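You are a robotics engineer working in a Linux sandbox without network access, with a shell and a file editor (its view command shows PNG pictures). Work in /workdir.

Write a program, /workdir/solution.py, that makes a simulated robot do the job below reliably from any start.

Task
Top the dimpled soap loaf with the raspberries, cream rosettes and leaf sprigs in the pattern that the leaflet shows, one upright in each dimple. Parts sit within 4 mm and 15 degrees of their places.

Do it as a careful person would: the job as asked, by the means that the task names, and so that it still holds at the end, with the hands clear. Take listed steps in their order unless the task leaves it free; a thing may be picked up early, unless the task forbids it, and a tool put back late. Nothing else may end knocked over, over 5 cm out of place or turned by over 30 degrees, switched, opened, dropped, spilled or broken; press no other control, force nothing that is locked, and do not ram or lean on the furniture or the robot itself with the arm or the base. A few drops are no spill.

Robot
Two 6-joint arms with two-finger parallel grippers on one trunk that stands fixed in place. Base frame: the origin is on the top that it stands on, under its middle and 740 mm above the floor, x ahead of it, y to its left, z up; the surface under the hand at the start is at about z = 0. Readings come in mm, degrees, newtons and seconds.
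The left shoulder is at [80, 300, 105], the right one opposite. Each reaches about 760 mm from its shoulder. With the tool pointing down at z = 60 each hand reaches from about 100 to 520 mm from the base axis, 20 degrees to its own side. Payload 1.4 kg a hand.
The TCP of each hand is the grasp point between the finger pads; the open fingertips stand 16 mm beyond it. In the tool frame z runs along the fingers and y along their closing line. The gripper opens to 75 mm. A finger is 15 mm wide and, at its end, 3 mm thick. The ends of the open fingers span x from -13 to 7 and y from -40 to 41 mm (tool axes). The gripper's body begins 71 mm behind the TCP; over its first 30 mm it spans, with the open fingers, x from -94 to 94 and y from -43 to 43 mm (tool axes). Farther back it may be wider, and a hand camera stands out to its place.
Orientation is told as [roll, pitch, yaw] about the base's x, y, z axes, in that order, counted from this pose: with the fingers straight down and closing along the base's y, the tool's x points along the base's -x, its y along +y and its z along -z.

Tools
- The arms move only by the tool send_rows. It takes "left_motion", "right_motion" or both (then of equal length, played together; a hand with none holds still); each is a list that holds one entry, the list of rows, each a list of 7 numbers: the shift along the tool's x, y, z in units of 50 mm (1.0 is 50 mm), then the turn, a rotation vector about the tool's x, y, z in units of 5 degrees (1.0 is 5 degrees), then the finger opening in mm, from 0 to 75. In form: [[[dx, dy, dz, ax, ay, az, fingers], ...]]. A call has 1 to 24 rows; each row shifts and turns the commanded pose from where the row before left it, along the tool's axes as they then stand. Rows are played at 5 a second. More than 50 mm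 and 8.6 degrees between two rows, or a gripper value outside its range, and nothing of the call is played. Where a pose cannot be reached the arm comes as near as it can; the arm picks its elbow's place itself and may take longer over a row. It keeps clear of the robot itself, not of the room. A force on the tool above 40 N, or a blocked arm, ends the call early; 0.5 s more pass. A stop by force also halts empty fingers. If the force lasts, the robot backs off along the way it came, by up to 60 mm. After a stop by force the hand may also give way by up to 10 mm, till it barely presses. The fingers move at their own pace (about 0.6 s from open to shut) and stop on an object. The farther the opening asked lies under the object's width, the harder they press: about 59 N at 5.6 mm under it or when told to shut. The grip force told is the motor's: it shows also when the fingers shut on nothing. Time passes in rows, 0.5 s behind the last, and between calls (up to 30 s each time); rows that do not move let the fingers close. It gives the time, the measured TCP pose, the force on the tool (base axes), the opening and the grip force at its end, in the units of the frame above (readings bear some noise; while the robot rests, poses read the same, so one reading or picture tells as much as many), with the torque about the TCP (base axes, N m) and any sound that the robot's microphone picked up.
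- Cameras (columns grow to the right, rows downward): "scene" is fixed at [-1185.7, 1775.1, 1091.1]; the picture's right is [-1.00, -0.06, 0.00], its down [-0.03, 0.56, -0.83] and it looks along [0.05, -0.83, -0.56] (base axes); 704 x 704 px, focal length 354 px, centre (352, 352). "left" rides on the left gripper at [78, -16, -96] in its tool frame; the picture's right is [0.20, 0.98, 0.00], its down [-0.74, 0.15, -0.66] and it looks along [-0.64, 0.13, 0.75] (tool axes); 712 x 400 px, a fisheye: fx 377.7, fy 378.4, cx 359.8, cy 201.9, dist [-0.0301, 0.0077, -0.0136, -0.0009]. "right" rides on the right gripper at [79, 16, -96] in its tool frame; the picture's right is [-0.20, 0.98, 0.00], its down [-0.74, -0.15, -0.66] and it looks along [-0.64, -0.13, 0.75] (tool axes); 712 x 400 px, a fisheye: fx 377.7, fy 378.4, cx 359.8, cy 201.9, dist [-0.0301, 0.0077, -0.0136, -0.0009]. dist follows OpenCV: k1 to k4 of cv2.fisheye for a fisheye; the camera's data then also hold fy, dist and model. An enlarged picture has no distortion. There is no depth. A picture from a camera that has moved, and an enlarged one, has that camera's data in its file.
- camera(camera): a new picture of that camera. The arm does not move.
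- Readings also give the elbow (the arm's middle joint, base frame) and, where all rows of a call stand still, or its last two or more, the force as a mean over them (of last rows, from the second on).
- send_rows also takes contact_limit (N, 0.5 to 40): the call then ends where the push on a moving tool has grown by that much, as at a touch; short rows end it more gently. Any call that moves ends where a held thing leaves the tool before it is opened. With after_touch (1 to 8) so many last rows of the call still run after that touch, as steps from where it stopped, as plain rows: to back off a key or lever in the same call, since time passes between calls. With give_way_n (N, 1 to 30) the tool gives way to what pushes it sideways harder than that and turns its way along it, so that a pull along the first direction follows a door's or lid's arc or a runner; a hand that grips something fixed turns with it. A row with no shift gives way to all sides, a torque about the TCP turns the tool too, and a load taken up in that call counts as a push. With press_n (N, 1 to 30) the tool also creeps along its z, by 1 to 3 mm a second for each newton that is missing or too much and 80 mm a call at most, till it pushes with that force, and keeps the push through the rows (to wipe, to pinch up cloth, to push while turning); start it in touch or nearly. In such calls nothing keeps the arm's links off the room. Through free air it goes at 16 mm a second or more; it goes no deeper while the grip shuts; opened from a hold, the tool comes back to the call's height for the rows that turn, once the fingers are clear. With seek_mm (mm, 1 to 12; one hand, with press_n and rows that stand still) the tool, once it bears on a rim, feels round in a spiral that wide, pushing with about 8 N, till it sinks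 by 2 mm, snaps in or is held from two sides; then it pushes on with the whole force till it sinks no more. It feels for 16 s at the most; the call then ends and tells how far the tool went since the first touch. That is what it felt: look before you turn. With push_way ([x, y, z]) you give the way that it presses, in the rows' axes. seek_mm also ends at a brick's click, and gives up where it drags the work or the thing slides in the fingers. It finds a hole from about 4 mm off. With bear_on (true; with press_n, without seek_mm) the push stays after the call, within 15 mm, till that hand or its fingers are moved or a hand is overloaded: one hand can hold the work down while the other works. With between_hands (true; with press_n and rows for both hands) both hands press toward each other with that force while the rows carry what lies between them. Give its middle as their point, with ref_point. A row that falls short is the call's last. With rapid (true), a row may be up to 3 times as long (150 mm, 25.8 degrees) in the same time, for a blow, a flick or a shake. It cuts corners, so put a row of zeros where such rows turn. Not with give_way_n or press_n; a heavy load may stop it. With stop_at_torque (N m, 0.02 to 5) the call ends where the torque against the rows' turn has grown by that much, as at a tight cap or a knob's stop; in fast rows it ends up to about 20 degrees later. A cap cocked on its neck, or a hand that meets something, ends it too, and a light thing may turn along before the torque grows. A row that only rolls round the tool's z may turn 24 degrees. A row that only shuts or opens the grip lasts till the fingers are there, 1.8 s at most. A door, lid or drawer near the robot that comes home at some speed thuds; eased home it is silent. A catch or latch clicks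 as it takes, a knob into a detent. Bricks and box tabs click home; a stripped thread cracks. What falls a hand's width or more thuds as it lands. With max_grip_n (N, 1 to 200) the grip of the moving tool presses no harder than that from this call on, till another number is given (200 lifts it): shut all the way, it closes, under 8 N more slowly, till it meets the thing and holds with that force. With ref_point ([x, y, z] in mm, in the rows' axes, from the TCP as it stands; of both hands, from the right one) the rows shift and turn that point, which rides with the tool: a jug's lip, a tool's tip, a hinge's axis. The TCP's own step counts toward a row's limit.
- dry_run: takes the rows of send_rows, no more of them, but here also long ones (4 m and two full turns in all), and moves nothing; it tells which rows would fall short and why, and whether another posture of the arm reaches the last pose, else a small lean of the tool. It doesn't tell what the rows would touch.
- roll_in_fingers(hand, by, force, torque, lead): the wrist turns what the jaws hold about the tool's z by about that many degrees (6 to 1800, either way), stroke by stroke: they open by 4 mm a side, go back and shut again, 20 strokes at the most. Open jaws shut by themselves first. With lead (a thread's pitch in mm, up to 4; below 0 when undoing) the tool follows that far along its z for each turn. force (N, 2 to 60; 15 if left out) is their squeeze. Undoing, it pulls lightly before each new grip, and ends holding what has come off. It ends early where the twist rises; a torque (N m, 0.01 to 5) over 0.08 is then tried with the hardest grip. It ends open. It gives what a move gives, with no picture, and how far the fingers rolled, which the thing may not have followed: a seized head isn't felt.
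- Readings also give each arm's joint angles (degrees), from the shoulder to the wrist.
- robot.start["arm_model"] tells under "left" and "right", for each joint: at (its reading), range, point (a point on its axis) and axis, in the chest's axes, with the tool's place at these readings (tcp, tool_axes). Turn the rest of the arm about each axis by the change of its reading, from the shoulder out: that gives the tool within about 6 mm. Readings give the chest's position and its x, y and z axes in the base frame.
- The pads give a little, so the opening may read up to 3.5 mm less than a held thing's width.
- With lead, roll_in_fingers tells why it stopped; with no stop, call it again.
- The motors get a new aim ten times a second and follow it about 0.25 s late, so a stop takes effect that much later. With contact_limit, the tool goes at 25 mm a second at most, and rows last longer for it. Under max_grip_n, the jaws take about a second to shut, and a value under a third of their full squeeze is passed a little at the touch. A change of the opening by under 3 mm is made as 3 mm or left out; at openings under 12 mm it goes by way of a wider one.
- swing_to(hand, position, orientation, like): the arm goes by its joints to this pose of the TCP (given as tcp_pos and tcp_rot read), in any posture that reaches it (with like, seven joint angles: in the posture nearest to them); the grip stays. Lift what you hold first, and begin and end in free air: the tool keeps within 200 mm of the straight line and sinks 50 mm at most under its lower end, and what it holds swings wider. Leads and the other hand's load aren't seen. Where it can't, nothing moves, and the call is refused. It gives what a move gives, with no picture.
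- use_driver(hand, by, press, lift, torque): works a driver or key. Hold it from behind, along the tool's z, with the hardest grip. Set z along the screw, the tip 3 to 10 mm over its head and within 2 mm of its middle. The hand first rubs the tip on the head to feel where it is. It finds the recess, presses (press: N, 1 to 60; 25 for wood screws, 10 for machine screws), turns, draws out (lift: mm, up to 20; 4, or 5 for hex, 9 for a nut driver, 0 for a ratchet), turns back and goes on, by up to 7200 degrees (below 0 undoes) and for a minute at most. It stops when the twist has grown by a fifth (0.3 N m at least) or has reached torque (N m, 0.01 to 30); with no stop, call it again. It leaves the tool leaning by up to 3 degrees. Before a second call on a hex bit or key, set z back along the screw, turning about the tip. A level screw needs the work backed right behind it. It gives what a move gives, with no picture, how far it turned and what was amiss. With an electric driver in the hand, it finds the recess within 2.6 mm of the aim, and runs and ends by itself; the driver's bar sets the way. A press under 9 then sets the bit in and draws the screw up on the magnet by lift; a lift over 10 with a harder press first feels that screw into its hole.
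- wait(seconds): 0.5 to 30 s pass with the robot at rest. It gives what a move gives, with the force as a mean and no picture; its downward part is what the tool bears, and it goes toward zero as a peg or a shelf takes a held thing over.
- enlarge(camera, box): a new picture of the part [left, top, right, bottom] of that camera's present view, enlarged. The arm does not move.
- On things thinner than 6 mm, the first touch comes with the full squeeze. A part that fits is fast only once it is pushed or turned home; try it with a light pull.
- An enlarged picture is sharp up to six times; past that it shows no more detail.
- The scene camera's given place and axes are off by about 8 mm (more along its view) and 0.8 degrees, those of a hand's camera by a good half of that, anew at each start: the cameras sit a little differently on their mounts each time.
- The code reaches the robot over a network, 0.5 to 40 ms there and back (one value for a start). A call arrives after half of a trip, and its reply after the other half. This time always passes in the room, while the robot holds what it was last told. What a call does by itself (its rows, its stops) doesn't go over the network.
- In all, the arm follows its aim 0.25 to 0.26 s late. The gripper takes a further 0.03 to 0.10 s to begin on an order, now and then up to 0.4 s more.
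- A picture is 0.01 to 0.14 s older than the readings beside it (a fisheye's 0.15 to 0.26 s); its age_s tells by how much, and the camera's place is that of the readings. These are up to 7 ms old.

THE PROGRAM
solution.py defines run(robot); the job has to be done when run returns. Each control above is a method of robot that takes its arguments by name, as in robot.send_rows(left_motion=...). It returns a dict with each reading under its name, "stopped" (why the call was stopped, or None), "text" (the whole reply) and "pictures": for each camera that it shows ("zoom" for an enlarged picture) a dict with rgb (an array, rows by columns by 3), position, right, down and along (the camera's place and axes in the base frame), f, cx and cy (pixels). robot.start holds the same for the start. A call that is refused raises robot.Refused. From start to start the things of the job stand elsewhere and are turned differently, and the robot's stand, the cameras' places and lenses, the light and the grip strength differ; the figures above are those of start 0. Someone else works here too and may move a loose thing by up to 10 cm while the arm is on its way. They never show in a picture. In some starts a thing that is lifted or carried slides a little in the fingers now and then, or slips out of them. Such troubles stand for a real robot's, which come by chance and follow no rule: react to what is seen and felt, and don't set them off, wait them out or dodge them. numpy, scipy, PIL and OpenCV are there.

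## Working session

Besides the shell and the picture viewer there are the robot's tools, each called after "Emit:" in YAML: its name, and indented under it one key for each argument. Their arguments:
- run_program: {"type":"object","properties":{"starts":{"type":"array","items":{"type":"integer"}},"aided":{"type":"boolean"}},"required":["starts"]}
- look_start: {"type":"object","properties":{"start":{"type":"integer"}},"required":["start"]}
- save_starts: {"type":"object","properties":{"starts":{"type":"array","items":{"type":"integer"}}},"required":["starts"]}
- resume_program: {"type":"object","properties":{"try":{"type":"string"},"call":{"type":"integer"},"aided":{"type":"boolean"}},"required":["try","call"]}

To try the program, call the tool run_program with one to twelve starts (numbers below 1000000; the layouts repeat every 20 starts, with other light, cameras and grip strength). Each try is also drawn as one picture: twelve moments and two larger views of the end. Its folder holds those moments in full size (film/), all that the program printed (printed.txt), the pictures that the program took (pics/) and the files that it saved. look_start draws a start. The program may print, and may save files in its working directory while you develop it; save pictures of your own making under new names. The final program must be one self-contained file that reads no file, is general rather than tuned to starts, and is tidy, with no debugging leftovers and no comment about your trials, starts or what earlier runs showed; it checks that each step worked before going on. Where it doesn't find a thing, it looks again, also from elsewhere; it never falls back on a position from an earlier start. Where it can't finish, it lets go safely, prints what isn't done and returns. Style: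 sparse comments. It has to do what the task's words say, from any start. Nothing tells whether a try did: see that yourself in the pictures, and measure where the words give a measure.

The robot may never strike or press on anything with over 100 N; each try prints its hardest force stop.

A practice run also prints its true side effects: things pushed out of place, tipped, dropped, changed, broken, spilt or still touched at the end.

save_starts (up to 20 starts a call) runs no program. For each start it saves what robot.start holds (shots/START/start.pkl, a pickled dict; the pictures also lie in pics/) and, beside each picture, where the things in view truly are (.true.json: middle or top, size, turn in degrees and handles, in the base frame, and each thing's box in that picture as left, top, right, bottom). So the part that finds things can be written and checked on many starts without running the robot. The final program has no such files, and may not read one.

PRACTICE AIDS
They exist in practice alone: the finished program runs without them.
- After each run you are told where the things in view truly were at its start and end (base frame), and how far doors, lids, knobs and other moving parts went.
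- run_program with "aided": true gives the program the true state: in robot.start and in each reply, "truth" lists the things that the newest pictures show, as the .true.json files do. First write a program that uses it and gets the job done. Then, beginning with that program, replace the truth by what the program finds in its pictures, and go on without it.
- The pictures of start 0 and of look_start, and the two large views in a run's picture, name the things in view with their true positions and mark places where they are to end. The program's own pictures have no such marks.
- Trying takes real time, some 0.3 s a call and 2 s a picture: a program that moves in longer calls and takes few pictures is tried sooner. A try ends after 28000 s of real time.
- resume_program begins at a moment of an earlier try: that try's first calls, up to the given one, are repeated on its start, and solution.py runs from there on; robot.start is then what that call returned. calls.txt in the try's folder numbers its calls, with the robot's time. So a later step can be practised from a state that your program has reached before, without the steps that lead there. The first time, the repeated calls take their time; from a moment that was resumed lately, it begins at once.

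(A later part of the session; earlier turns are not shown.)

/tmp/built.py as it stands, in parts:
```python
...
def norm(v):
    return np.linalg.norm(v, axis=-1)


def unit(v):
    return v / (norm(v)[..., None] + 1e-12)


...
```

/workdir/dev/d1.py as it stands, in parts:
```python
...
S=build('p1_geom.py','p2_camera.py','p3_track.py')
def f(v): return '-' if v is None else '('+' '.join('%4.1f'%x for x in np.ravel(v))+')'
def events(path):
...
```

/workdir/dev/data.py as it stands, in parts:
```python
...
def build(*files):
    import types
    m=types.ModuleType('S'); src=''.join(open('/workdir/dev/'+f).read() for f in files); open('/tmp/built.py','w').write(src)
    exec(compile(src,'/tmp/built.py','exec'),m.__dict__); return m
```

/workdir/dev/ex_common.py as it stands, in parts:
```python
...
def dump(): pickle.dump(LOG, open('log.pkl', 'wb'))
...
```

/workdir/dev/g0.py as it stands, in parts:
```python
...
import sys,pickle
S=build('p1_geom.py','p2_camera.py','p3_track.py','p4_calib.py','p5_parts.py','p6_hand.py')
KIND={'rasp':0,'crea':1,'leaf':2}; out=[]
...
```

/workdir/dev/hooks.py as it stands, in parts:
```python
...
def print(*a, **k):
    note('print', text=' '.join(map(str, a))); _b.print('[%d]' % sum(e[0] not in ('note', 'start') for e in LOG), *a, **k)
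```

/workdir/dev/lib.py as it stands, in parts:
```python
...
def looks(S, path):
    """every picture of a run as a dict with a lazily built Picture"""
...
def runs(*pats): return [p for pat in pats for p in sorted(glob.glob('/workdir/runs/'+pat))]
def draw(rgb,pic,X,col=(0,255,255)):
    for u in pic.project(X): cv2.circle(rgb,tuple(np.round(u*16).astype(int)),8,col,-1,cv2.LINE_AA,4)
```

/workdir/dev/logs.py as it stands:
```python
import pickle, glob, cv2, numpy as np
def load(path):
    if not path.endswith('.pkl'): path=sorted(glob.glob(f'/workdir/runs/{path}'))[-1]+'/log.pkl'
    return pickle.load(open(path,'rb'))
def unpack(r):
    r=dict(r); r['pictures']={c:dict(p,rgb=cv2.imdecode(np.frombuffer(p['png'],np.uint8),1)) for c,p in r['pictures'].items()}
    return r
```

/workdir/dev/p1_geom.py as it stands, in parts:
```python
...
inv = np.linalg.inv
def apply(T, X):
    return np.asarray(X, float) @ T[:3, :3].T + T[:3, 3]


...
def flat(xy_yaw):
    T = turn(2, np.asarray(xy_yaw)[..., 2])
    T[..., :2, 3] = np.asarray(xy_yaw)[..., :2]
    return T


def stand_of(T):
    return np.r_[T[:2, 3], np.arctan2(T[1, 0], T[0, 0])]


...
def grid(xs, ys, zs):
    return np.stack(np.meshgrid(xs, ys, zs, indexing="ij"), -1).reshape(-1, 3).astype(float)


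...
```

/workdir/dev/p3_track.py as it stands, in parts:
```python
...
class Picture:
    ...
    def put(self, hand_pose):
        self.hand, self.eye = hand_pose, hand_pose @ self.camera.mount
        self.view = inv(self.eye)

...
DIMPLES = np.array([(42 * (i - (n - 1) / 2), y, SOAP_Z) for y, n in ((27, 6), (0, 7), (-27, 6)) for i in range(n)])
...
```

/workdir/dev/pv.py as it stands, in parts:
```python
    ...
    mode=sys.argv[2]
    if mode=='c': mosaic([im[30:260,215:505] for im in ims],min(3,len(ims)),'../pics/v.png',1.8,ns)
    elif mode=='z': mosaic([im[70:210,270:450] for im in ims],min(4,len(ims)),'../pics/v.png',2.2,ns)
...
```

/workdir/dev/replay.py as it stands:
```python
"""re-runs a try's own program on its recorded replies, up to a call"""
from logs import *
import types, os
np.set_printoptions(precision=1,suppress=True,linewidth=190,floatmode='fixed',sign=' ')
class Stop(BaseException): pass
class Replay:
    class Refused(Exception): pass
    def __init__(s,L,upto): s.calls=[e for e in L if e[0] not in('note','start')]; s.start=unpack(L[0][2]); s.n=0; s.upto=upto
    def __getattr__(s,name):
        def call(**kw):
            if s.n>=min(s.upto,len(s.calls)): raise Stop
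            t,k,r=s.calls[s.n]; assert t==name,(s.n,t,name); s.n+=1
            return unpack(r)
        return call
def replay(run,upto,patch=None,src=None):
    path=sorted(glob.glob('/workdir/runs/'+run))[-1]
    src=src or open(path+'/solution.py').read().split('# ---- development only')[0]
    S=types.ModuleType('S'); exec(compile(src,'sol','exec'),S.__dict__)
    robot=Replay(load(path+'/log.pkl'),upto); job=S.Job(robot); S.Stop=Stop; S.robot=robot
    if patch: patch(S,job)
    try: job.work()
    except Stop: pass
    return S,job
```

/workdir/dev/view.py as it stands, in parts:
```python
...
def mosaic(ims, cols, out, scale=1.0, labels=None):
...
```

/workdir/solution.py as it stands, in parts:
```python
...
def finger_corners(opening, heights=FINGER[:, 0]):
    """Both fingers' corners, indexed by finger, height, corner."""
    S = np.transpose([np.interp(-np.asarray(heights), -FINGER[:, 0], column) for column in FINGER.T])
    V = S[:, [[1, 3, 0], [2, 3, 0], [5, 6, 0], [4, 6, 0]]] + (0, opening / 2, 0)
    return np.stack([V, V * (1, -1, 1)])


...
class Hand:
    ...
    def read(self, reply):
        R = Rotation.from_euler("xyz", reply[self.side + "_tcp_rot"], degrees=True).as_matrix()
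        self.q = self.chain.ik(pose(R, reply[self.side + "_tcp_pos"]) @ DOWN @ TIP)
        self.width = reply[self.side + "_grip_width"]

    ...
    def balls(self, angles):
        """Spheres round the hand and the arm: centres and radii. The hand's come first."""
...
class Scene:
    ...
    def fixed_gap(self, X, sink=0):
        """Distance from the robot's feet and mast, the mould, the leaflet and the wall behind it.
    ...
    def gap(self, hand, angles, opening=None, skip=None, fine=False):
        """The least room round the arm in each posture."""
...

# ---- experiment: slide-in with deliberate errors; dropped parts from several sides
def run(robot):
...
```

```bash
cd /workdir/dev && cat > x.py <<'E'
from d1 import *
rows=[]
for path in sorted(glob.glob('/workdir/runs/014*')):
    E=[r['e'] for t,k,r in load(path+'/log.pkl') if t=='note' and k=='error']
    C=[c for c in events(path) if c['low']]
    for c,e in zip(C,E):
        i=c['inh'][-1] if len(c['inh'])>1 else None
        rows.append((e,c['kind'],c.get('end'),i,path[-7:],c))
for e in sorted(set(r[0] for r in rows)):
    R=[r for r in rows if r[0]==e and r[2] and S.norm(r[2][0])<10]
    print(e,len(R),'perched',sum(r[2][2]>2 for r in R),'end x',f(np.mean([r[2][0][0] for r in R if r[2][2]<3])))
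    for r in R:
        c=r[5]
        if r[2][2]>2: print('     ',r[4],c['n'],'RWL'[r[1]],'t%.0f'%(np.arcsin(-c['grasp'][2,0])/S.DEG),'inh',r[3] and (f(r[3][1]),r[3][2],'tipz %.1f'%((10,10.7,13)[r[1]]-r[3][3][2])),'low',f(c['low'][-1][1]),'end',f(r[2][0]),r[2][1:])
I=np.array([r[3][1] for r in rows if r[3]]); print(f(I.mean(0)),f(I.std(0)), np.percentile([r[3][2] for r in rows if r[3]],[50,90,100]))
E
python x.py
```

```text
-3.5 9 perched 5 end x (-0.0)
      start10 84 W t-0 inh ('(-0.1 -0.1  0.7)', 0, 'tipz 4.0') low (-0.1 -0.5  1.9) end (-1.7  0.6) (86.0, 18)
      start13 69 W t-0 inh ('(-1.0  0.5 -0.4)', 1, 'tipz 6.7') low (-1.5  0.6  4.0) end (-2.1 -0.3) (86.0, 14)
      start14 127 W t-0 inh ('(-0.9 -0.8  0.4)', 1, 'tipz 3.9') low ( 0.8 -0.3  2.4) end (-1.7 -0.1) (86.0, 15)
      start19 174 W t10 inh ('( 0.2 -0.2  0.1)', 1, 'tipz 4.0') low ( 0.8  0.4  1.7) end (-0.5 -0.7) (86.0, 12)
      _start4 76 W t-0 inh ('( 1.1 -0.2 -0.4)', 1, 'tipz 5.1') low (-0.0  0.4  1.7) end (-1.0  0.4) (86.0, 13)
-3.0 15 perched 7 end x (-0.1)
      _start1 69 W t-0 inh ('( 0.2  0.1 -1.0)', 0, 'tipz 5.8') low ( 0.7 -0.4  0.7) end (-0.2  0.7) (86.0, 12)
      _start1 113 W t-0 inh ('( 0.8  0.5  0.1)', 0, 'tipz 5.3') low (-0.5  0.3  3.0) end (-1.0  0.5) (86.0, 12)
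      start18 112 W t-0 inh ('(-0.7  0.2  1.6)', 0, 'tipz 3.0') low ( 1.7 -0.0  0.6) end (-0.9  0.4) (85.0, 11)
      start18 157 W t10 inh ('(-0.3  0.9  0.5)', 5, 'tipz 5.3') low ( 0.8 -0.2  2.4) end (-0.1 -0.8) (85.0, 12)
      start19 197 L t-0 inh ('( 0.7 -0.3  0.1)', 1, 'tipz 3.3') low ( 0.1  0.0  2.1) end (-0.9 -0.7) (87.0, 13)
      _start3 61 W t10 inh ('(-0.2 -0.2  0.3)', 1, 'tipz 4.0') low ( 0.5 -0.1  1.8) end (-1.1 -0.4) (85.0, 11)
      _start7 81 W t-0 inh ('( 0.7 -0.7  0.1)', 0, 'tipz 5.1') low (-0.8 -0.3  3.1) end (-0.5 -0.7) (86.0, 12)
-2.5 9 perched 4 end x ( 0.2)
      start16 137 W t10 inh ('( 0.6 -0.1 -0.1)', 0, 'tipz 6.5') low (-0.4 -0.3  3.8) end (-0.8  0.5) (86.0, 12)
      start19 130 W t-0 inh ('( 0.1 -0.7 -1.4)', 1, 'tipz 6.8') low ( 0.5 -0.2  3.4) end (-1.6 -0.8) (86.0, 12)
      _start4 230 L t28 inh ('(-1.1 -0.8  1.3)', 2, 'tipz 4.0') low ( 5.5 -2.4  3.3) end ( 0.6 -1.7) (87.0, 14)
      _start7 125 W t-0 inh ('(-0.4  0.2 -0.9)', 4, 'tipz 5.7') low ( 0.2  0.3  2.7) end (-1.5 -0.5) (86.0, 15)
2.5 10 perched 2 end x ( 1.8)
      start10 195 W t20 inh ('(-0.1  0.2  0.2)', 1, 'tipz 4.8') low ( 0.8  1.0  2.9) end ( 0.5  1.2) (86.0, 13)
      _start4 186 W t28 inh ('( 2.0  0.1  0.9)', 1, 'tipz 4.6') low (-0.2 -0.8  2.0) end ( 1.8  0.0) (86.0, 13)
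3.0 18 perched 6 end x ( 1.7)
      _start1 140 W t10 inh ('( 0.0 -0.8 -0.0)', 0, 'tipz 5.4') low ( 0.5 -0.1  2.8) end ( 1.8 -0.9) (86.0, 15)
      start13 138 W t10 inh ('(-0.6  0.9 -2.3)', 0, 'tipz 7.6') low (-1.1 -0.2  3.7) end ( 0.0  0.4) (86.0, 12)
      start16 158 W t10 inh ('( 0.6  1.0  0.3)', 1, 'tipz 4.2') low (-0.8  0.2  2.7) end ( 0.4  1.4) (85.0, 12)
      start16 232 L t10 inh ('(-0.1  0.3 -0.1)', 2, 'tipz 6.7') low ( 0.6 -0.3  1.1) end ( 0.5  0.4) (88.0, 16)
      _start3 152 W t20 inh ('( 1.1  0.2 -0.4)', 0, 'tipz 5.3') low ( 2.8  0.2  3.5) end ( 3.5 -1.3) (86.0, 21)
      _start4 143 W t20 inh ('( 0.2 -1.5 -0.3)', 1, 'tipz 5.4') low (-1.3 -0.6  3.6) end ( 0.7 -1.0) (86.0, 12)
3.5 10 perched 8 end x ( 4.7)
      _start1 91 W t-0 inh ('( 0.2 -0.2 -0.1)', 1, 'tipz 4.8') low (-0.3  0.2  1.8) end ( 2.0 -0.1) (86.0, 18)
      start13 184 W t10 inh ('(-1.1  0.8  0.4)', 1, 'tipz 5.0') low ( 0.1 -0.0  1.5) end (-0.3  1.0) (86.0, 12)
      start14 168 W t10 inh ('( 0.5 -0.8 -0.0)', 3, 'tipz 5.2') low (-0.5 -0.3  2.1) end ( 1.7 -0.9) (86.0, 14)
      start16 115 W t10 inh ('(-1.2  0.2  0.2)', 1, 'tipz 4.5') low (-0.8 -0.5  2.4) end ( 0.3  0.2) (85.0, 11)
      start18 183 W t10 inh ('( 0.2 -0.0 -0.0)', 0, 'tipz 5.8') low (-1.0  0.0  2.1) end ( 0.6  0.5) (86.0, 12)
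      start19 106 W t10 inh ('(-0.6 -0.8  0.6)', 1, 'tipz 4.1') low (-0.6  0.5  2.0) end ( 2.1 -0.3) (86.0, 14)
      _start4 98 W t-0 inh ('( 0.1  0.6  0.0)', 0, 'tipz 6.3') low (-0.7  1.2  2.1) end ( 0.7  1.0) (85.0, 12)
      _start9 158 W t20 inh ('( 0.1  0.6  1.8)', 2, 'tipz 3.1') low ( 0.1 -0.5  2.0) end ( 0.3 -0.1) (85.0, 11)
( 0.3 -0.1  0.1) ( 1.4  0.6  0.7) [ 1.0  2.0  7.0]
```

```bash
cd /workdir/dev && cat > h1.py <<'E'
"""the hand's way while lowering, relative to G (ahead, up)"""
from d1 import *
rows=[]
for path in sorted(glob.glob('/workdir/runs/'+sys.argv[1])):
    L=load(path+'/log.pkl'); seq=[]; out=[]; e=0
    for t,k,r in L:
        if t!='note': continue
        if k=='error': e=r['e']
        if k=='move' and 'lower' in r['where']: seq.append((r['where'].startswith('reach'),r['pose']))
        if k=='lowered':
            G=r['G']; ax=S.unit(-G[:3,0]*(1,1,0)); A=np.array([ax,np.cross(S.UP,ax),S.UP])
            P=[A@(p-G)[:3,3] for w,p in seq]; n=sum(w for w,p in seq); out.append([e,n,P[n-1:]]); seq=[]; wait=True
        if k=='grip' and out and wait and 'place' in r['where']: out[-1][2].append(A@(r['pose']-G)[:3,3]); wait=False
    for o,c in zip(out,[c for c in events(path) if c['low']]): rows.append((*o,c,path[-7:]))
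rows.sort(key=lambda r:r[0])
for e,n,P,c,name in rows[::int(sys.argv[2])]:
    i=c['inh'][-1] if len(c['inh'])>1 else None
    print(e,'RWL'[c['kind']],'t%.0f'%(np.arcsin(-c['grasp'][2,0])/S.DEG),i and 'tip%.1f e%4.1f'%((10,10.7,13)[c['kind']]-i[3][2],i[1][0]),n,' '.join(f(p[[0,2]]) for p in P),c.get('end') and (c['end'][2] if S.norm(c['end'][0])<9 else '?'))
for j,name in ((0,'above'),(1,'down'),(2,'slid'),(-2,'last'),(-1,'open')): print(name,f(np.median([r[2][j] for r in rows],0)),f(np.std([r[2][j] for r in rows],0)))
E
python h1.py '014*' 2
```

```text
-3.5 W t-0 tip4.0 e-0.1 1 (-1.8  5.4) (-1.0  3.1) (-0.7  2.9) (-0.1  1.9) ( 1.6  0.2) 18
-3.5 W t-0 tip3.9 e-0.9 1 (-1.5  4.5) (-0.5  2.4) ( 0.2  2.3) ( 0.8  2.4) ( 0.9  2.0) 15
-3.5 L t-0 None 2 (-1.4  6.0) (-1.2  2.6) (-0.8  2.7) (-0.6  2.5) (-0.6 -0.2) ?
-3.5 L t28 tip9.1 e 1.8 1 (-1.2  6.4) (-0.9  0.0) ( 0.6 -0.5) ( 1.4 -1.6) 0
-3.5 W t28 tip8.9 e 1.0 3 (-1.4  4.4) ( 0.3  3.8) ( 2.3  1.2) ( 2.0 -0.7) 0
-3.0 W t-0 tip5.8 e 0.2 1 (-2.2  6.0) (-0.6  2.7) (-0.2  1.0) ( 0.7  0.7) ( 2.0  0.5) 12
-3.0 W t10 tip5.2 e 1.0 2 (-1.8  6.1) (-1.9  3.0) (-0.1  2.9) ( 3.3  2.6) ( 3.5  1.7) 0
-3.0 W t10 tip4.3 e-0.4 1 (-1.7  4.8) (-1.3  3.1) ( 1.1  3.3) ( 2.5  1.4) ( 2.3  0.8) 0
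-3.0 L t10 None 3 (-2.0  5.2) (-1.4  2.7) ( 0.8  2.4) ( 1.3  2.2) ( 1.6  1.5) ?
-3.0 W t10 tip5.3 e-0.3 5 (-1.6  5.6) (-2.8  3.0) (-0.7  2.8) ( 0.8  2.4) ( 1.8  2.0) 12
-3.0 W t10 tip4.0 e-0.2 1 (-1.4  5.3) (-0.6  2.6) ( 0.5  1.8) ( 0.5  1.8) ( 1.7  1.6) 11
-3.0 W t10 tip3.5 e 0.1 1 (-2.1  5.7) (-1.2  1.5) ( 1.1  3.0) ( 2.2  1.5) ( 2.0  1.5) 0
-3.0 W t-0 tip5.1 e 0.7 2 (-2.2  5.1) (-1.2  3.7) (-0.5  3.3) (-0.8  3.1) (-0.4  1.3) 12
-3.0 W t28 tip7.8 e 2.9 2 (-2.0  5.3) (-1.0  0.4) ( 0.4  0.4) ( 0.7  0.5) ( 0.7  0.5) 0
-2.5 L t20 None 4 (-1.0  5.9) (-0.0  0.6) ( 2.8  2.0) ( 2.9  1.8) ( 2.9  0.5) ?
-2.5 W t10 tip4.2 e 0.5 4 (-2.2  6.2) (-2.4  3.2) ( 2.2  2.1) ( 2.6  2.6) 0
-2.5 W t10 tip6.5 e 0.6 1 (-1.6  6.1) (-2.1  4.2) (-0.9  4.2) (-0.4  3.8) ( 1.6  0.3) 12
-2.5 W t-0 tip6.8 e 0.1 1 (-2.1  5.0) (-1.4  3.9) ( 0.2  3.1) ( 0.5  3.4) (-0.2  3.6) 12
-2.5 L t28 tip4.0 e-1.1 5 (-1.3  4.5) (-1.2  2.7) ( 1.6  4.8) ( 5.5  3.3) ( 5.5  2.4) 14
-2.5 W t10 tip2.0 e 1.8 1 (-2.2  4.6) (-1.0  2.3) ( 1.5  2.7) ( 2.0  2.8) 0
2.5 W t20 tip4.8 e-0.1 2 (-1.3  6.5) (-1.1  3.3) (-0.5  2.8) ( 0.8  2.9) ( 2.7  2.1) 13
2.5 W t-0 tip4.1 e 0.7 1 (-2.0  5.3) (-2.1  1.2) (-1.9  1.0) (-1.6  0.8) ( 1.4  0.1) 0
2.5 W t-0 tip4.4 e-0.2 1 (-2.2  6.0) (-2.6  0.6) (-1.0  0.8) (-0.7  0.6) ( 1.8  0.3) 0
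2.5 W t28 tip7.9 e 7.0 1 (-2.0  6.1) ( 0.3  4.4) ( 0.3  4.3) ( 0.4  3.7) ( 0.1  4.0) ?
2.5 L t10 tip7.0 e-6.0 1 (-1.6  6.1) (-1.8  2.9) ( 0.5  2.9) ( 2.6  0.8) ( 2.4 -1.1) 0
3.0 W t10 tip5.4 e 0.0 2 (-2.0  5.7) (-1.6  2.3) ( 0.2  2.7) ( 0.5  2.8) ( 3.0  2.9) 15
3.0 W t-0 tip4.6 e-1.0 1 (-1.1  6.4) (-1.6 -1.2) (-0.8 -0.8) (-0.9 -0.7) (-0.6 -0.6) 0
3.0 W t-0 tip3.8 e 0.6 3 (-2.0  5.2) (-2.2  0.1) (-2.5  0.3) (-2.0 -0.3) (-1.6 -0.2) 0
3.0 L t10 None 1 (-1.9  5.4) (-1.9 -0.4) (-1.3 -0.2) (-0.9 -0.2) ( 0.1 -0.3) ?
3.0 W t10 tip4.2 e 0.6 4 (-1.9  5.6) (-1.9  2.5) (-1.0  2.6) (-0.8  2.7) ( 2.2  1.4) 12
3.0 W t20 tip5.1 e 0.1 6 (-1.9  2.6) (-2.4  0.7) (-1.7  1.4) (-1.4  1.2) (-0.4  1.3) 0
3.0 W t10 tip6.3 e-0.7 1 (-2.1  4.6) (-2.1  0.3) (-0.6  1.6) (-0.5  1.4) (-0.3  0.7) 0
3.0 W t28 tip4.2 e 1.8 2 (-2.0  6.5) (-1.8  2.7) ( 0.5  2.8) ( 3.9  2.4) ( 4.3  2.6) ?
3.0 W t-0 tip3.4 e 1.2 1 (-1.9  4.7) (-1.6  2.3) (-1.2  2.8) (-1.3  2.9) ( 1.4  1.2) 0
3.0 W t-0 tip4.4 e-0.8 1 (-1.4  6.5) (-1.4 -0.7) (-0.6 -0.5) (-0.0 -0.6) ( 2.8 -0.9) 0
3.0 W t10 tip5.0 e 0.7 2 (-2.0  4.7) (-2.6  1.8) (-1.9  1.9) (-1.6  1.8) (-0.2  1.7) 0
3.5 W t-0 tip4.8 e 0.2 2 (-1.8  5.6) (-1.6  2.4) (-0.7  1.6) (-0.3  1.8) ( 2.6  0.4) 18
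3.5 W t10 tip5.0 e-1.1 2 (-1.7  5.9) (-2.0  1.6) (-0.6  1.7) ( 0.1  1.5) (-0.2 -0.7) 12
3.5 W t10 tip4.5 e-1.2 2 (-1.9  5.0) (-1.3  2.6) (-0.5  2.6) (-0.8  2.4) ( 3.1  2.5) 11
3.5 W t10 tip4.1 e-0.6 2 (-1.7  5.5) (-1.4  1.9) (-0.4  2.2) (-0.6  2.0) ( 0.9  0.6) 14
3.5 W t-0 tip6.3 e 0.1 3 (-1.9  5.2) (-2.1  2.4) (-1.2  2.3) (-0.7  2.1) (-0.1  0.8) 12
3.5 W t20 tip3.1 e 0.1 2 (-2.1  5.8) (-1.1  2.5) (-0.3  2.2) ( 0.1  2.0) (-0.3  2.2) 11
above (-1.7  0.0  5.6) ( 0.3  0.3  0.7)
down (-1.6 -0.0  2.3) ( 0.8  0.5  1.4)
slid (-0.2 -0.1  2.1) ( 1.2  0.5  1.3)
last ( 0.1 -0.1  1.8) ( 1.5  0.6  1.2)
open ( 1.4 -0.0  1.0) ( 1.4  0.6  1.2)
```

```bash
cd /workdir/dev && cat > x.py <<'E'
from lib import *
from view import mosaic
S=build('p1_geom.py','p2_camera.py','p3_track.py','p4_calib.py','p5_parts.py','p6_hand.py')
ims=[];lab=[]
for d in looks(S,runs('014_start0')[0]):
    r=[r for k,r in d['after'] if k=='looked']
    if not r: continue
    r=r[0]; T=r['scene']['loaf']
    print(d['n'],d['side'][0],r['shows'],T is not None and (T[:2,3],round(np.degrees(S.stand_of(T)[2]))),(r['hand']-d['pose'])[:3,3],[(a['ok'],a['new'],round(a['misfit'])) for k,a in d['after'] if k=='add'])
    if d['n'] in(33,37,50,53,57,66):
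        p=d['pic'](); p.put(r['hand']); rgb=d['rgb'].copy(); draw(rgb,p,S.apply(T,np.concatenate([S.DIMPLES,S.grid((-166,166),np.linspace(-54,54,9),[81.7]),S.grid(np.linspace(-166,166,30),(-54,54),[81.7])]))); ims.append(rgb); lab.append(d['n'])
mosaic(ims,2,'../pics/v.png',1,lab)
for t,k,r in load('014_start0')[-6:]:
    if t=='note': print(k,r.get('where'))
E
python x.py | sed 's/array//'
```

```text
20 r [] False [ 0.0  0.0  0.0] []
22 r ['loaf'] (([256.3, -64.0]), 110) [ 1.4 -2.4 -0.6] [(True, True, 2)]
25 l ['loaf'] (([256.4, -63.7]), 110) [ 3.8 -1.2  8.0] [(True, False, 5)]
28 l ['loaf'] (([258.7, -66.3]), 109) [-0.2 -6.2 -4.8] [(True, False, 12)]
31 l ['loaf'] (([259.8, -66.7]), 109) [-4.5 -2.6 -0.9] [(True, False, 23)]
33 l [] (([259.8, -66.7]), 109) [ 0.0  0.0  0.0] []
35 l ['loaf'] (([261.1, -68.3]), 109) [-2.2 -3.1  0.1] [(True, False, 51)]
37 l [] (([261.1, -68.3]), 109) [ 0.0  0.0  0.0] []
39 l ['loaf'] (([259.5, -66.9]), 110) [ 0.3  0.9 -0.3] [(True, False, 66)]
42 l ['loaf'] (([259.4, -66.7]), 109) [-1.4 -0.4 -0.2] [(True, False, 68)]
44 l ['loaf'] (([259.3, -66.9]), 109) [-1.9 -0.8 -2.8] [(True, False, 78)]
46 l ['loaf'] (([259.1, -66.8]), 109) [ 1.5  0.5 -1.5] [(True, False, 81)]
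50 r [] (([259.1, -66.8]), 109) [ 0.0  0.0  0.0] []
53 r [] (([259.1, -66.8]), 109) [ 0.0  0.0  0.0] []
55 r ['loaf'] (([256.0, -68.6]), 109) [ 0.5  0.5  3.6] [(True, False, 86)]
57 r [] (([256.0, -68.6]), 109) [ 0.0  0.0  0.0] []
60 r ['loaf'] (([255.8, -69.3]), 109) [ 2.8  1.3  0.0] [(True, False, 105)]
62 r ['loaf'] (([254.7, -70.1]), 109) [-0.3 -0.2  0.1] [(True, False, 110)]
64 r ['loaf'] (([254.5, -70.1]), 109) [-0.1 -0.4  0.6] [(True, False, 113)]
66 r ['loaf'] (([252.5, -71.5]), 108) [-1.7  0.4  2.8] [(True, False, 147)]
68 r ['loaf'] (([252.7, -71.4]), 108) [ 0.2 -0.0 -0.1] [(True, False, 160)]
look look<survey<calibrate
add None
looked None
```

View /workdir/pics/v.png

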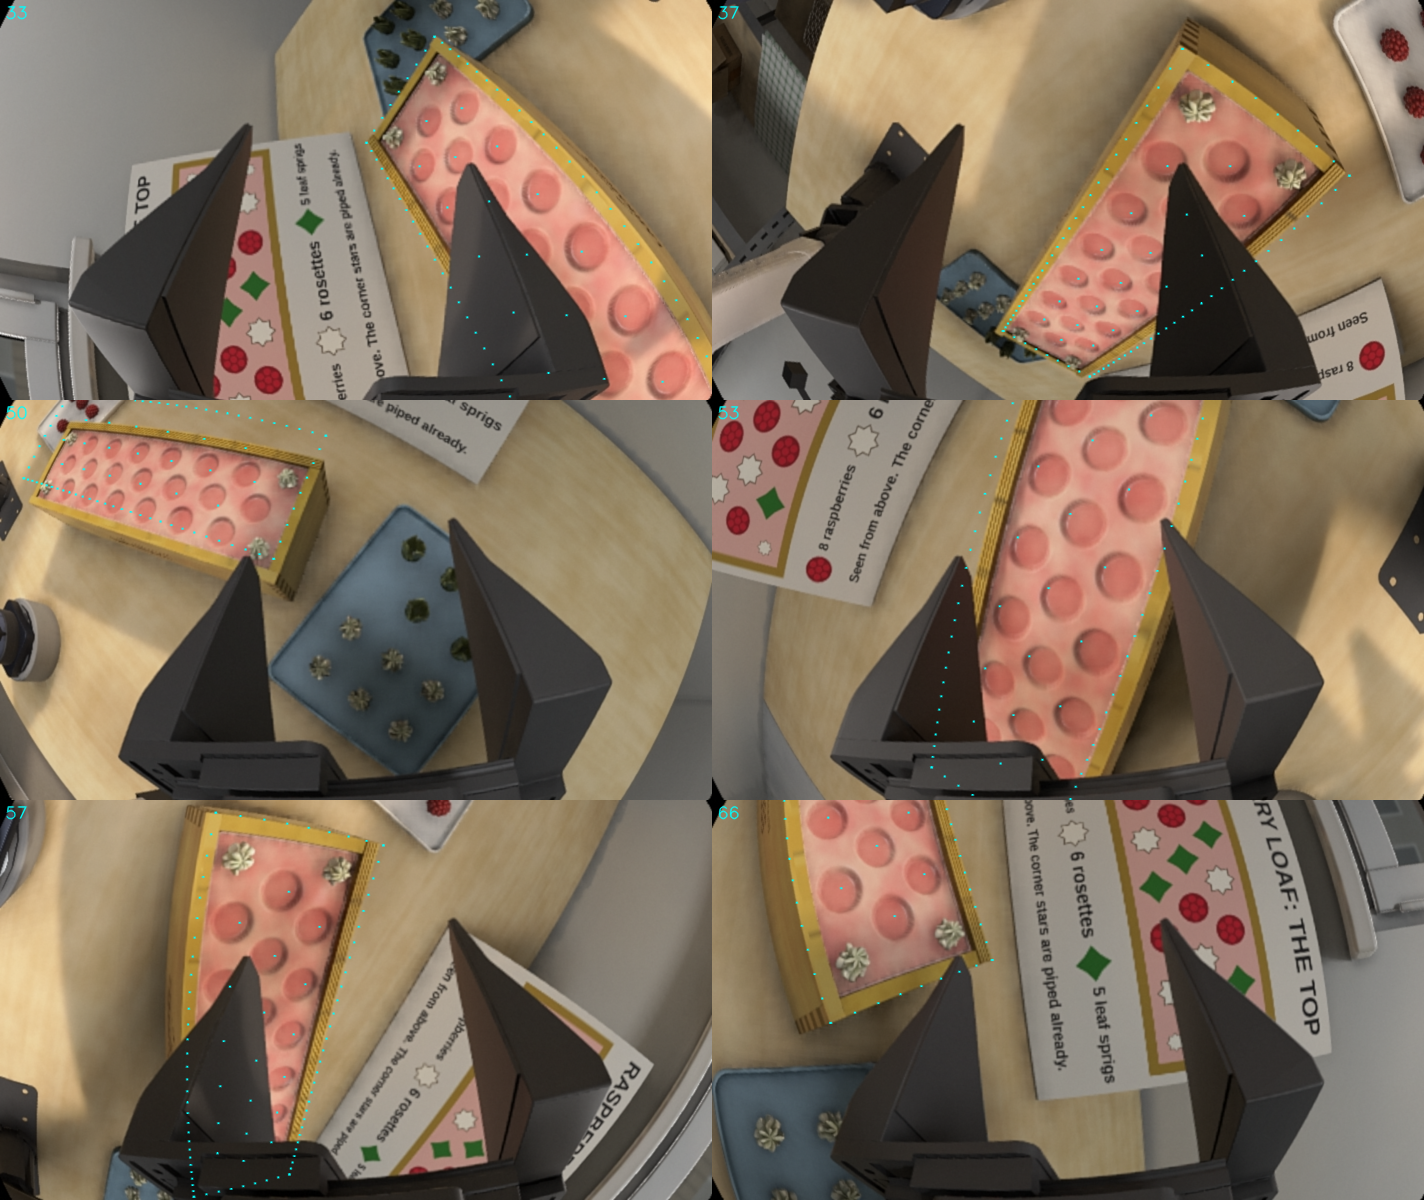

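```bash
cd /workdir/dev && cat > x.py <<'E'
from replay import *
src=open('../runs/014_start0/solution.py').read().split('# ---- experiment')[0]
goals=[]
def p(S,job):
    m=S.Hand.move
    def mv(h,*g,**k): goals.append((h.angles,g)); return m(h,*g,**k)
    S.Hand.move=mv
    job.recover=lambda:None
    old=job.advance
    def adv():
        try: return old()
        except S.Mishap: raise S.Stop
    job.advance=adv
S,job=replay('014_start0',999,p,src)
h=job.hands[1]; sc=job.scene; a,g=goals[-1]
print(np.degrees(a),[np.degrees(x) for x in g],np.degrees(h.angles))
way=np.concatenate([np.linspace(x,y,12) for x,y in zip([a,*g[:-1]],g)]); print(sc.gap(h,way))
c,r=h.balls(h.angles); print(np.c_[c,r,sc.fixed_gap(c)-r][:11]); print(h.pose)
F=S.apply(h.pose,S.finger_corners(75)); print(sc.fixed_gap(F).min(-1))
E
python x.py
```

```text
[ -1.3 -22.2 114.5  93.3 -60.4 100.6] [array([ 37.8, -27.1, 105.8,  66.0,  15.7, -19.2]), array([ 64.3,   0.2, 126.1,  93.1,  62.4, -80.6])] [ 64.3  -1.5 123.0  87.3  70.0 -76.3]
[ 53.0  53.0  53.0  53.0  53.0  51.1  38.3  27.0  28.7  42.8  45.6  37.3  37.3  38.0  23.5  14.1  16.5  20.7  32.4  27.8  14.4   8.3   9.2  12.0]
[[ 208.0 -154.9  113.7   28.0    7.1]
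 [ 184.4 -194.4  127.4   28.0   39.2]
 [ 220.9 -152.5  142.8   28.0   33.2]
 [ 197.4 -192.0  156.5   28.0   40.5]
 [ 233.9 -150.1  172.0   28.0   56.0]
 [ 210.3 -189.6  185.7   28.0   69.7]
 [ 237.6 -164.6  276.8   26.0  101.4]
 [ 214.5 -155.2  235.9   16.0  131.9]
 [ 180.6 -152.1  158.5   42.0   44.4]
 [ 126.3 -162.2  194.1   46.0   96.2]
 [ 143.4 -126.7  172.3   42.0   70.6]]
[[   0.4   -0.5    0.8  302.5]
 [   0.1   -0.8   -0.6 -224.9]
 [   0.9    0.3   -0.3  158.7]
 [   0.0    0.0    0.0    1.0]]
[[ 76.2  63.9  54.6  70.0]
 [ 40.1  42.2  24.9  17.2]]
```

View /workdir/runs/014_start0/film.png

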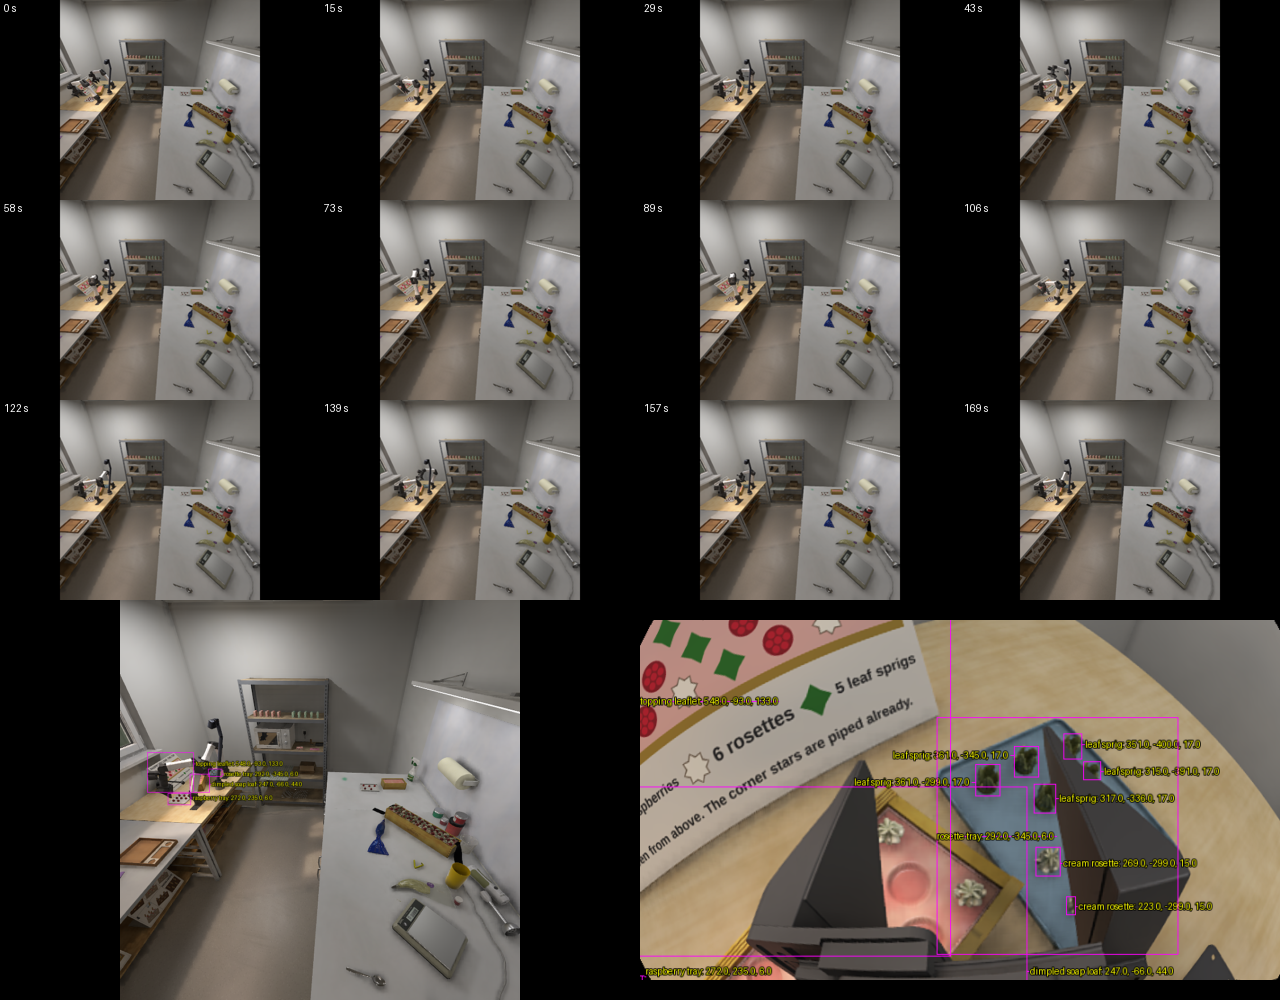

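```bash
cd /workdir/dev && cat > g0.py <<'E'
"""views of loose parts with their true tilt, for the standing/lying test: g0.py OUT PATTERN..."""
from lib import *
import sys,pickle
S=build('p1_geom.py','p2_camera.py','p3_track.py','p4_calib.py','p5_parts.py','p6_hand.py')
KIND={'rasp':0,'crea':1,'leaf':2}; out=[]; rng=np.random.default_rng(0)
for path in runs(*sys.argv[2:]):
    mem=[]
    for j,d in enumerate(looks(S,path)):
        r=[r for k,r in d['after'] if k=='looked']
        if not r or not d['truth'] or r[0]['scene']['card'] is None: continue
        H=r[0]['hand']; sc=r[0]['scene']; eye=(H@d['mount'])[:3,3]; Ws=[]
        for name,E,step in (('dimpled soap loaf',sc['loaf'],np.pi),('raspberry tray',sc['trays'][0],np.pi/2),('rosette tray',sc['trays'][1],np.pi/2)):
            if E is not None and name in d['known']:
                x=d['known'][name]; ty=x['yaw']*S.DEG; ty+=step*np.round((S.stand_of(E)[2]-ty)/step); Ws.append((np.array(x['centre']),E@S.inv(S.flat((*x['centre'][:2],ty)))))
        def est(c):
            c=np.array(c); w=np.array([1/(20+S.norm(c-o))**3 for o,W in Ws]); w[0]*=1+1e3*(c[2]>60); return w@[S.apply(W,c) for o,W in Ws]/w.sum()
        things=[y for y in d['truth'] if y['size'][0]<40]
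        others=[(KIND[o['name'][:4]],est(o['centre'])) for o in things]
        others+=[(k,c) for k,c in [(k,S.apply(sc['loaf'],S.DIMPLES[i]+6*S.UP)) for i,k in sc['topped'].items()]+[(k,S.apply(T,10*S.UP)) for k,T in sc['loose']] if k==2 and all(S.norm(c-o)>15 for _,o in others)]
        for y,(kind,c) in zip(things,others):
            if S.norm(c-eye)>290 or (d['held'] is not None and S.norm(c-H[:3,3])<25): continue
            out.append(dict(run=os.path.basename(path),j=j,n=d['n'],kind=kind,c=c,true=tuple(y['centre']),tilt=y['tilt'],yaw=y['yaw'],H=H,dist=S.norm(c-eye),angle=np.degrees(np.arccos(S.unit(eye-c)[2])),where=d['where'],others=[o for o in others if 5<S.norm(o[1]-c)<70],loaf=sc['loaf']))
pickle.dump(out,open(sys.argv[1],'wb'))
import collections
c=collections.Counter((o['run'],o['kind'],o['true'],o['tilt']) for o in out if o['tilt']>40)
print(len(out),len(c),sum(c.values()),collections.Counter((k[1],k[3],k[2][2]) for k in c))
E
python g0.py /tmp/g0.pkl '014*' 013_start5 2>&1 | tail -5
```

```text
Traceback (most recent call last):
  File "/workdir/dev/g0.py", line 18, in <module>
    others=[(KIND[o['name'][:4]],est(o['centre'])) for o in things]
             ~~~~^^^^^^^^^^^^^^^
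KeyError: 'cent'
```

```bash
cd /workdir/dev; wc -l p*.py; cat mk.sh; cat p1_geom.py
```

```text
  160 p1_geom.py
   65 p2_camera.py
  243 p3_track.py
   80 p4_calib.py
  131 p5_parts.py
  245 p6_hand.py
  526 p7_job.py
   14 pv.py
 1464 total
#!/bin/bash
cd /workdir/dev
cat p1_geom.py p2_camera.py p3_track.py p4_calib.py p5_parts.py p6_hand.py p7_job.py > final.py
if [ "$1" = final ]; then cp final.py ../solution.py; else cat final.py $1 rec.py hooks.py > ../solution.py; fi
"""Tops the soap loaf with raspberries, rosettes and leaf sprigs as the leaflet shows.

Lengths are in mm. A hand's pose is that of its tool axes at the middle of the fingertips.
"""
from collections import namedtuple
from functools import partial
from itertools import product

import cv2
import numpy as np
from scipy import ndimage
from scipy.optimize import least_squares
from scipy.spatial.transform import Rotation

DEG = np.pi / 180
UP = np.array([0.0, 0.0, 1.0])
DOWN = np.diag([-1.0, 1.0, -1.0, 1.0])


# ---------------------------------------------------------------- geometry

def pose(R=np.eye(3), p=(0, 0, 0)):
    T = np.eye(4)
    T[:3, :3], T[:3, 3] = R, p
    return T


def shift(x, y, z):
    return pose(p=(x, y, z))


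def turn(axis, angle):
    """Rotations about x, y or z (0, 1, 2), one for each angle."""
    T = np.zeros(np.shape(angle) + (4, 4)) + np.eye(4)
    i, j = (axis + 1) % 3, (axis + 2) % 3
    T[..., i, i] = T[..., j, j] = np.cos(angle)
    T[..., j, i] = np.sin(angle)
    T[..., i, j] = -np.sin(angle)
    return T


def twist(x):
    return pose(cv2.Rodrigues(np.array(x[3:], float))[0], x[:3])


def untwist(T):
    return np.concatenate([T[..., :3, 3], Rotation.from_matrix(T[..., :3, :3]).as_rotvec()], -1)


inv = np.linalg.inv


def apply(T, X):
    return np.asarray(X, float) @ T[:3, :3].T + T[:3, 3]


def norm(v):
    return np.linalg.norm(v, axis=-1)


def unit(v):
    return v / (norm(v)[..., None] + 1e-12)


def flat(xy_yaw):
    T = turn(2, np.asarray(xy_yaw)[..., 2])
    T[..., :2, 3] = np.asarray(xy_yaw)[..., :2]
    return T


def stand_of(T):
    return np.r_[T[:2, 3], np.arctan2(T[1, 0], T[0, 0])]


def grasp_pose(p, yaw, tilt):
    """Fingertips at p, heading yaw, the fingers pointing forward of straight down by tilt."""
    T = turn(2, yaw) @ turn(1, -np.asarray(tilt)) @ DOWN
    T[..., :3, 3] = p
    return T


def raised(T, dz):
    return shift(0, 0, dz) @ T


def circle(n):
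    a = np.arange(n) * 2 * np.pi / n
    return np.c_[np.cos(a), np.sin(a), np.zeros(n)]


def grid(xs, ys, zs):
    return np.stack(np.meshgrid(xs, ys, zs, indexing="ij"), -1).reshape(-1, 3).astype(float)


TIP = shift(0, 0, 16)


class Chain:
    """Closed-form kinematics: base yaw, three pitch joints, wrist swing, tool roll."""

    def __init__(self, start, side):
        model = start["arm_model"][side]
        joints = [0, 1, 3, 4, 5, 6]
        chest = pose(np.transpose(start["chest axes"]), start["chest position"])
        P = apply(chest, np.array(model["point"])[joints])
        tool = chest @ pose(np.transpose(model["tool_axes"]), model["tcp"])
        self.base = np.r_[P[0, :2], 0]
        self.shoulder = np.array([norm(P[1, :2] - P[0, :2]), 0, P[1, 2]])
        self.upper, self.fore = norm(P[2] - P[1]), norm(P[3] - P[2])
        self.link = ((P[4] - P[3]) @ tool[:3, 2]) * UP
        self.tool = apply(inv(tool @ TIP), P[3] + self.link[2] * tool[:3, 2]) * (-1, 0, -1)
        here = self.ik(tool @ TIP)
        self.limits = here[:, None] + (np.array(model["range"]) - np.array(model["at"])[:, None])[joints] * DEG
        self.limits[[0, 4, 5]] = np.outer((140, 88, 118), (-DEG, DEG))

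    def frames(self, q):
        """The frame after each joint, and last the fingertips."""
        q = np.asarray(q)
        steps = [(self.base, 2), (self.shoulder, 1), (self.upper * UP, 1), (self.fore * UP, 1),
                 (self.link, 0), (0 * UP, 2)]
        T, out = np.eye(4), []
        for j, (offset, axis) in enumerate(steps):
            T = T @ pose(p=offset) @ turn(axis, q[..., j])
            out.append(T)
        return np.stack(out + [T @ pose(p=self.tool)], -3)

    def fk(self, q):
        return self.frames(q)[..., 6, :, :]

    def ik(self, T):
        """Joint angles; the elbow is straight where the pose is too far."""
        w = T[..., :3, 3] - T[..., :3, :3] @ self.tool - self.base
        yaw = np.arctan2(w[..., 1], w[..., 0])
        M = turn(2, -yaw) @ T
        pitch = np.arctan2(M[..., 0, 2], M[..., 2, 2]) % (2 * np.pi)
        link = turn(1, pitch)[..., :3, :3] @ self.link
        x = norm(w[..., :2]) - link[..., 0] - self.shoulder[0]
        z = w[..., 2] - link[..., 2] - self.shoulder[2]
        c = (x * x + z * z - self.upper ** 2 - self.fore ** 2) / (2 * self.upper * self.fore)
        elbow = np.arccos(np.clip(c, -1, 1))
        lean = np.arctan2(x, z) - np.arctan2(self.fore * np.sin(elbow), self.upper + self.fore * np.cos(elbow))
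        return np.stack([yaw, lean, elbow, pitch - lean - elbow, -np.arcsin(np.clip(M[..., 1, 2], -1, 1)),
                         np.arctan2(M[..., 1, 0], M[..., 1, 1])], -1)

    def gravity(self, q):
        """Rough torque of the links' weight on each joint (N m)."""
        F = self.frames(q)
        P = F[:, :3, 3]
        centres = np.r_[(P[1:4] + P[2:5]) / 2, [P[5], (P[5] + P[6]) / 2]]
        torque = np.zeros(6)
        for j, axis in zip(range(1, 5), (1, 1, 1, 0)):
            arms = np.cross(F[j, :3, axis], centres[j - 1:] - P[j])[:, 2]
            torque[j] = -9.81e-3 * arms @ np.array([1.5, 1.0, 0.45, 0.4, 0.7])[j - 1:]
        return torque

    def slack(self, q):
        """The least distance from a joint's stop or a singular posture, in degrees."""
        low = self.limits[:, 0] + np.array([0, 30, 28, 0, 10, 0]) * DEG
        high = self.limits[:, 1] - np.array([0, 10, 25, 0, 10, 0]) * DEG
        return np.minimum(q - low, high - q).min(-1) / DEG
```

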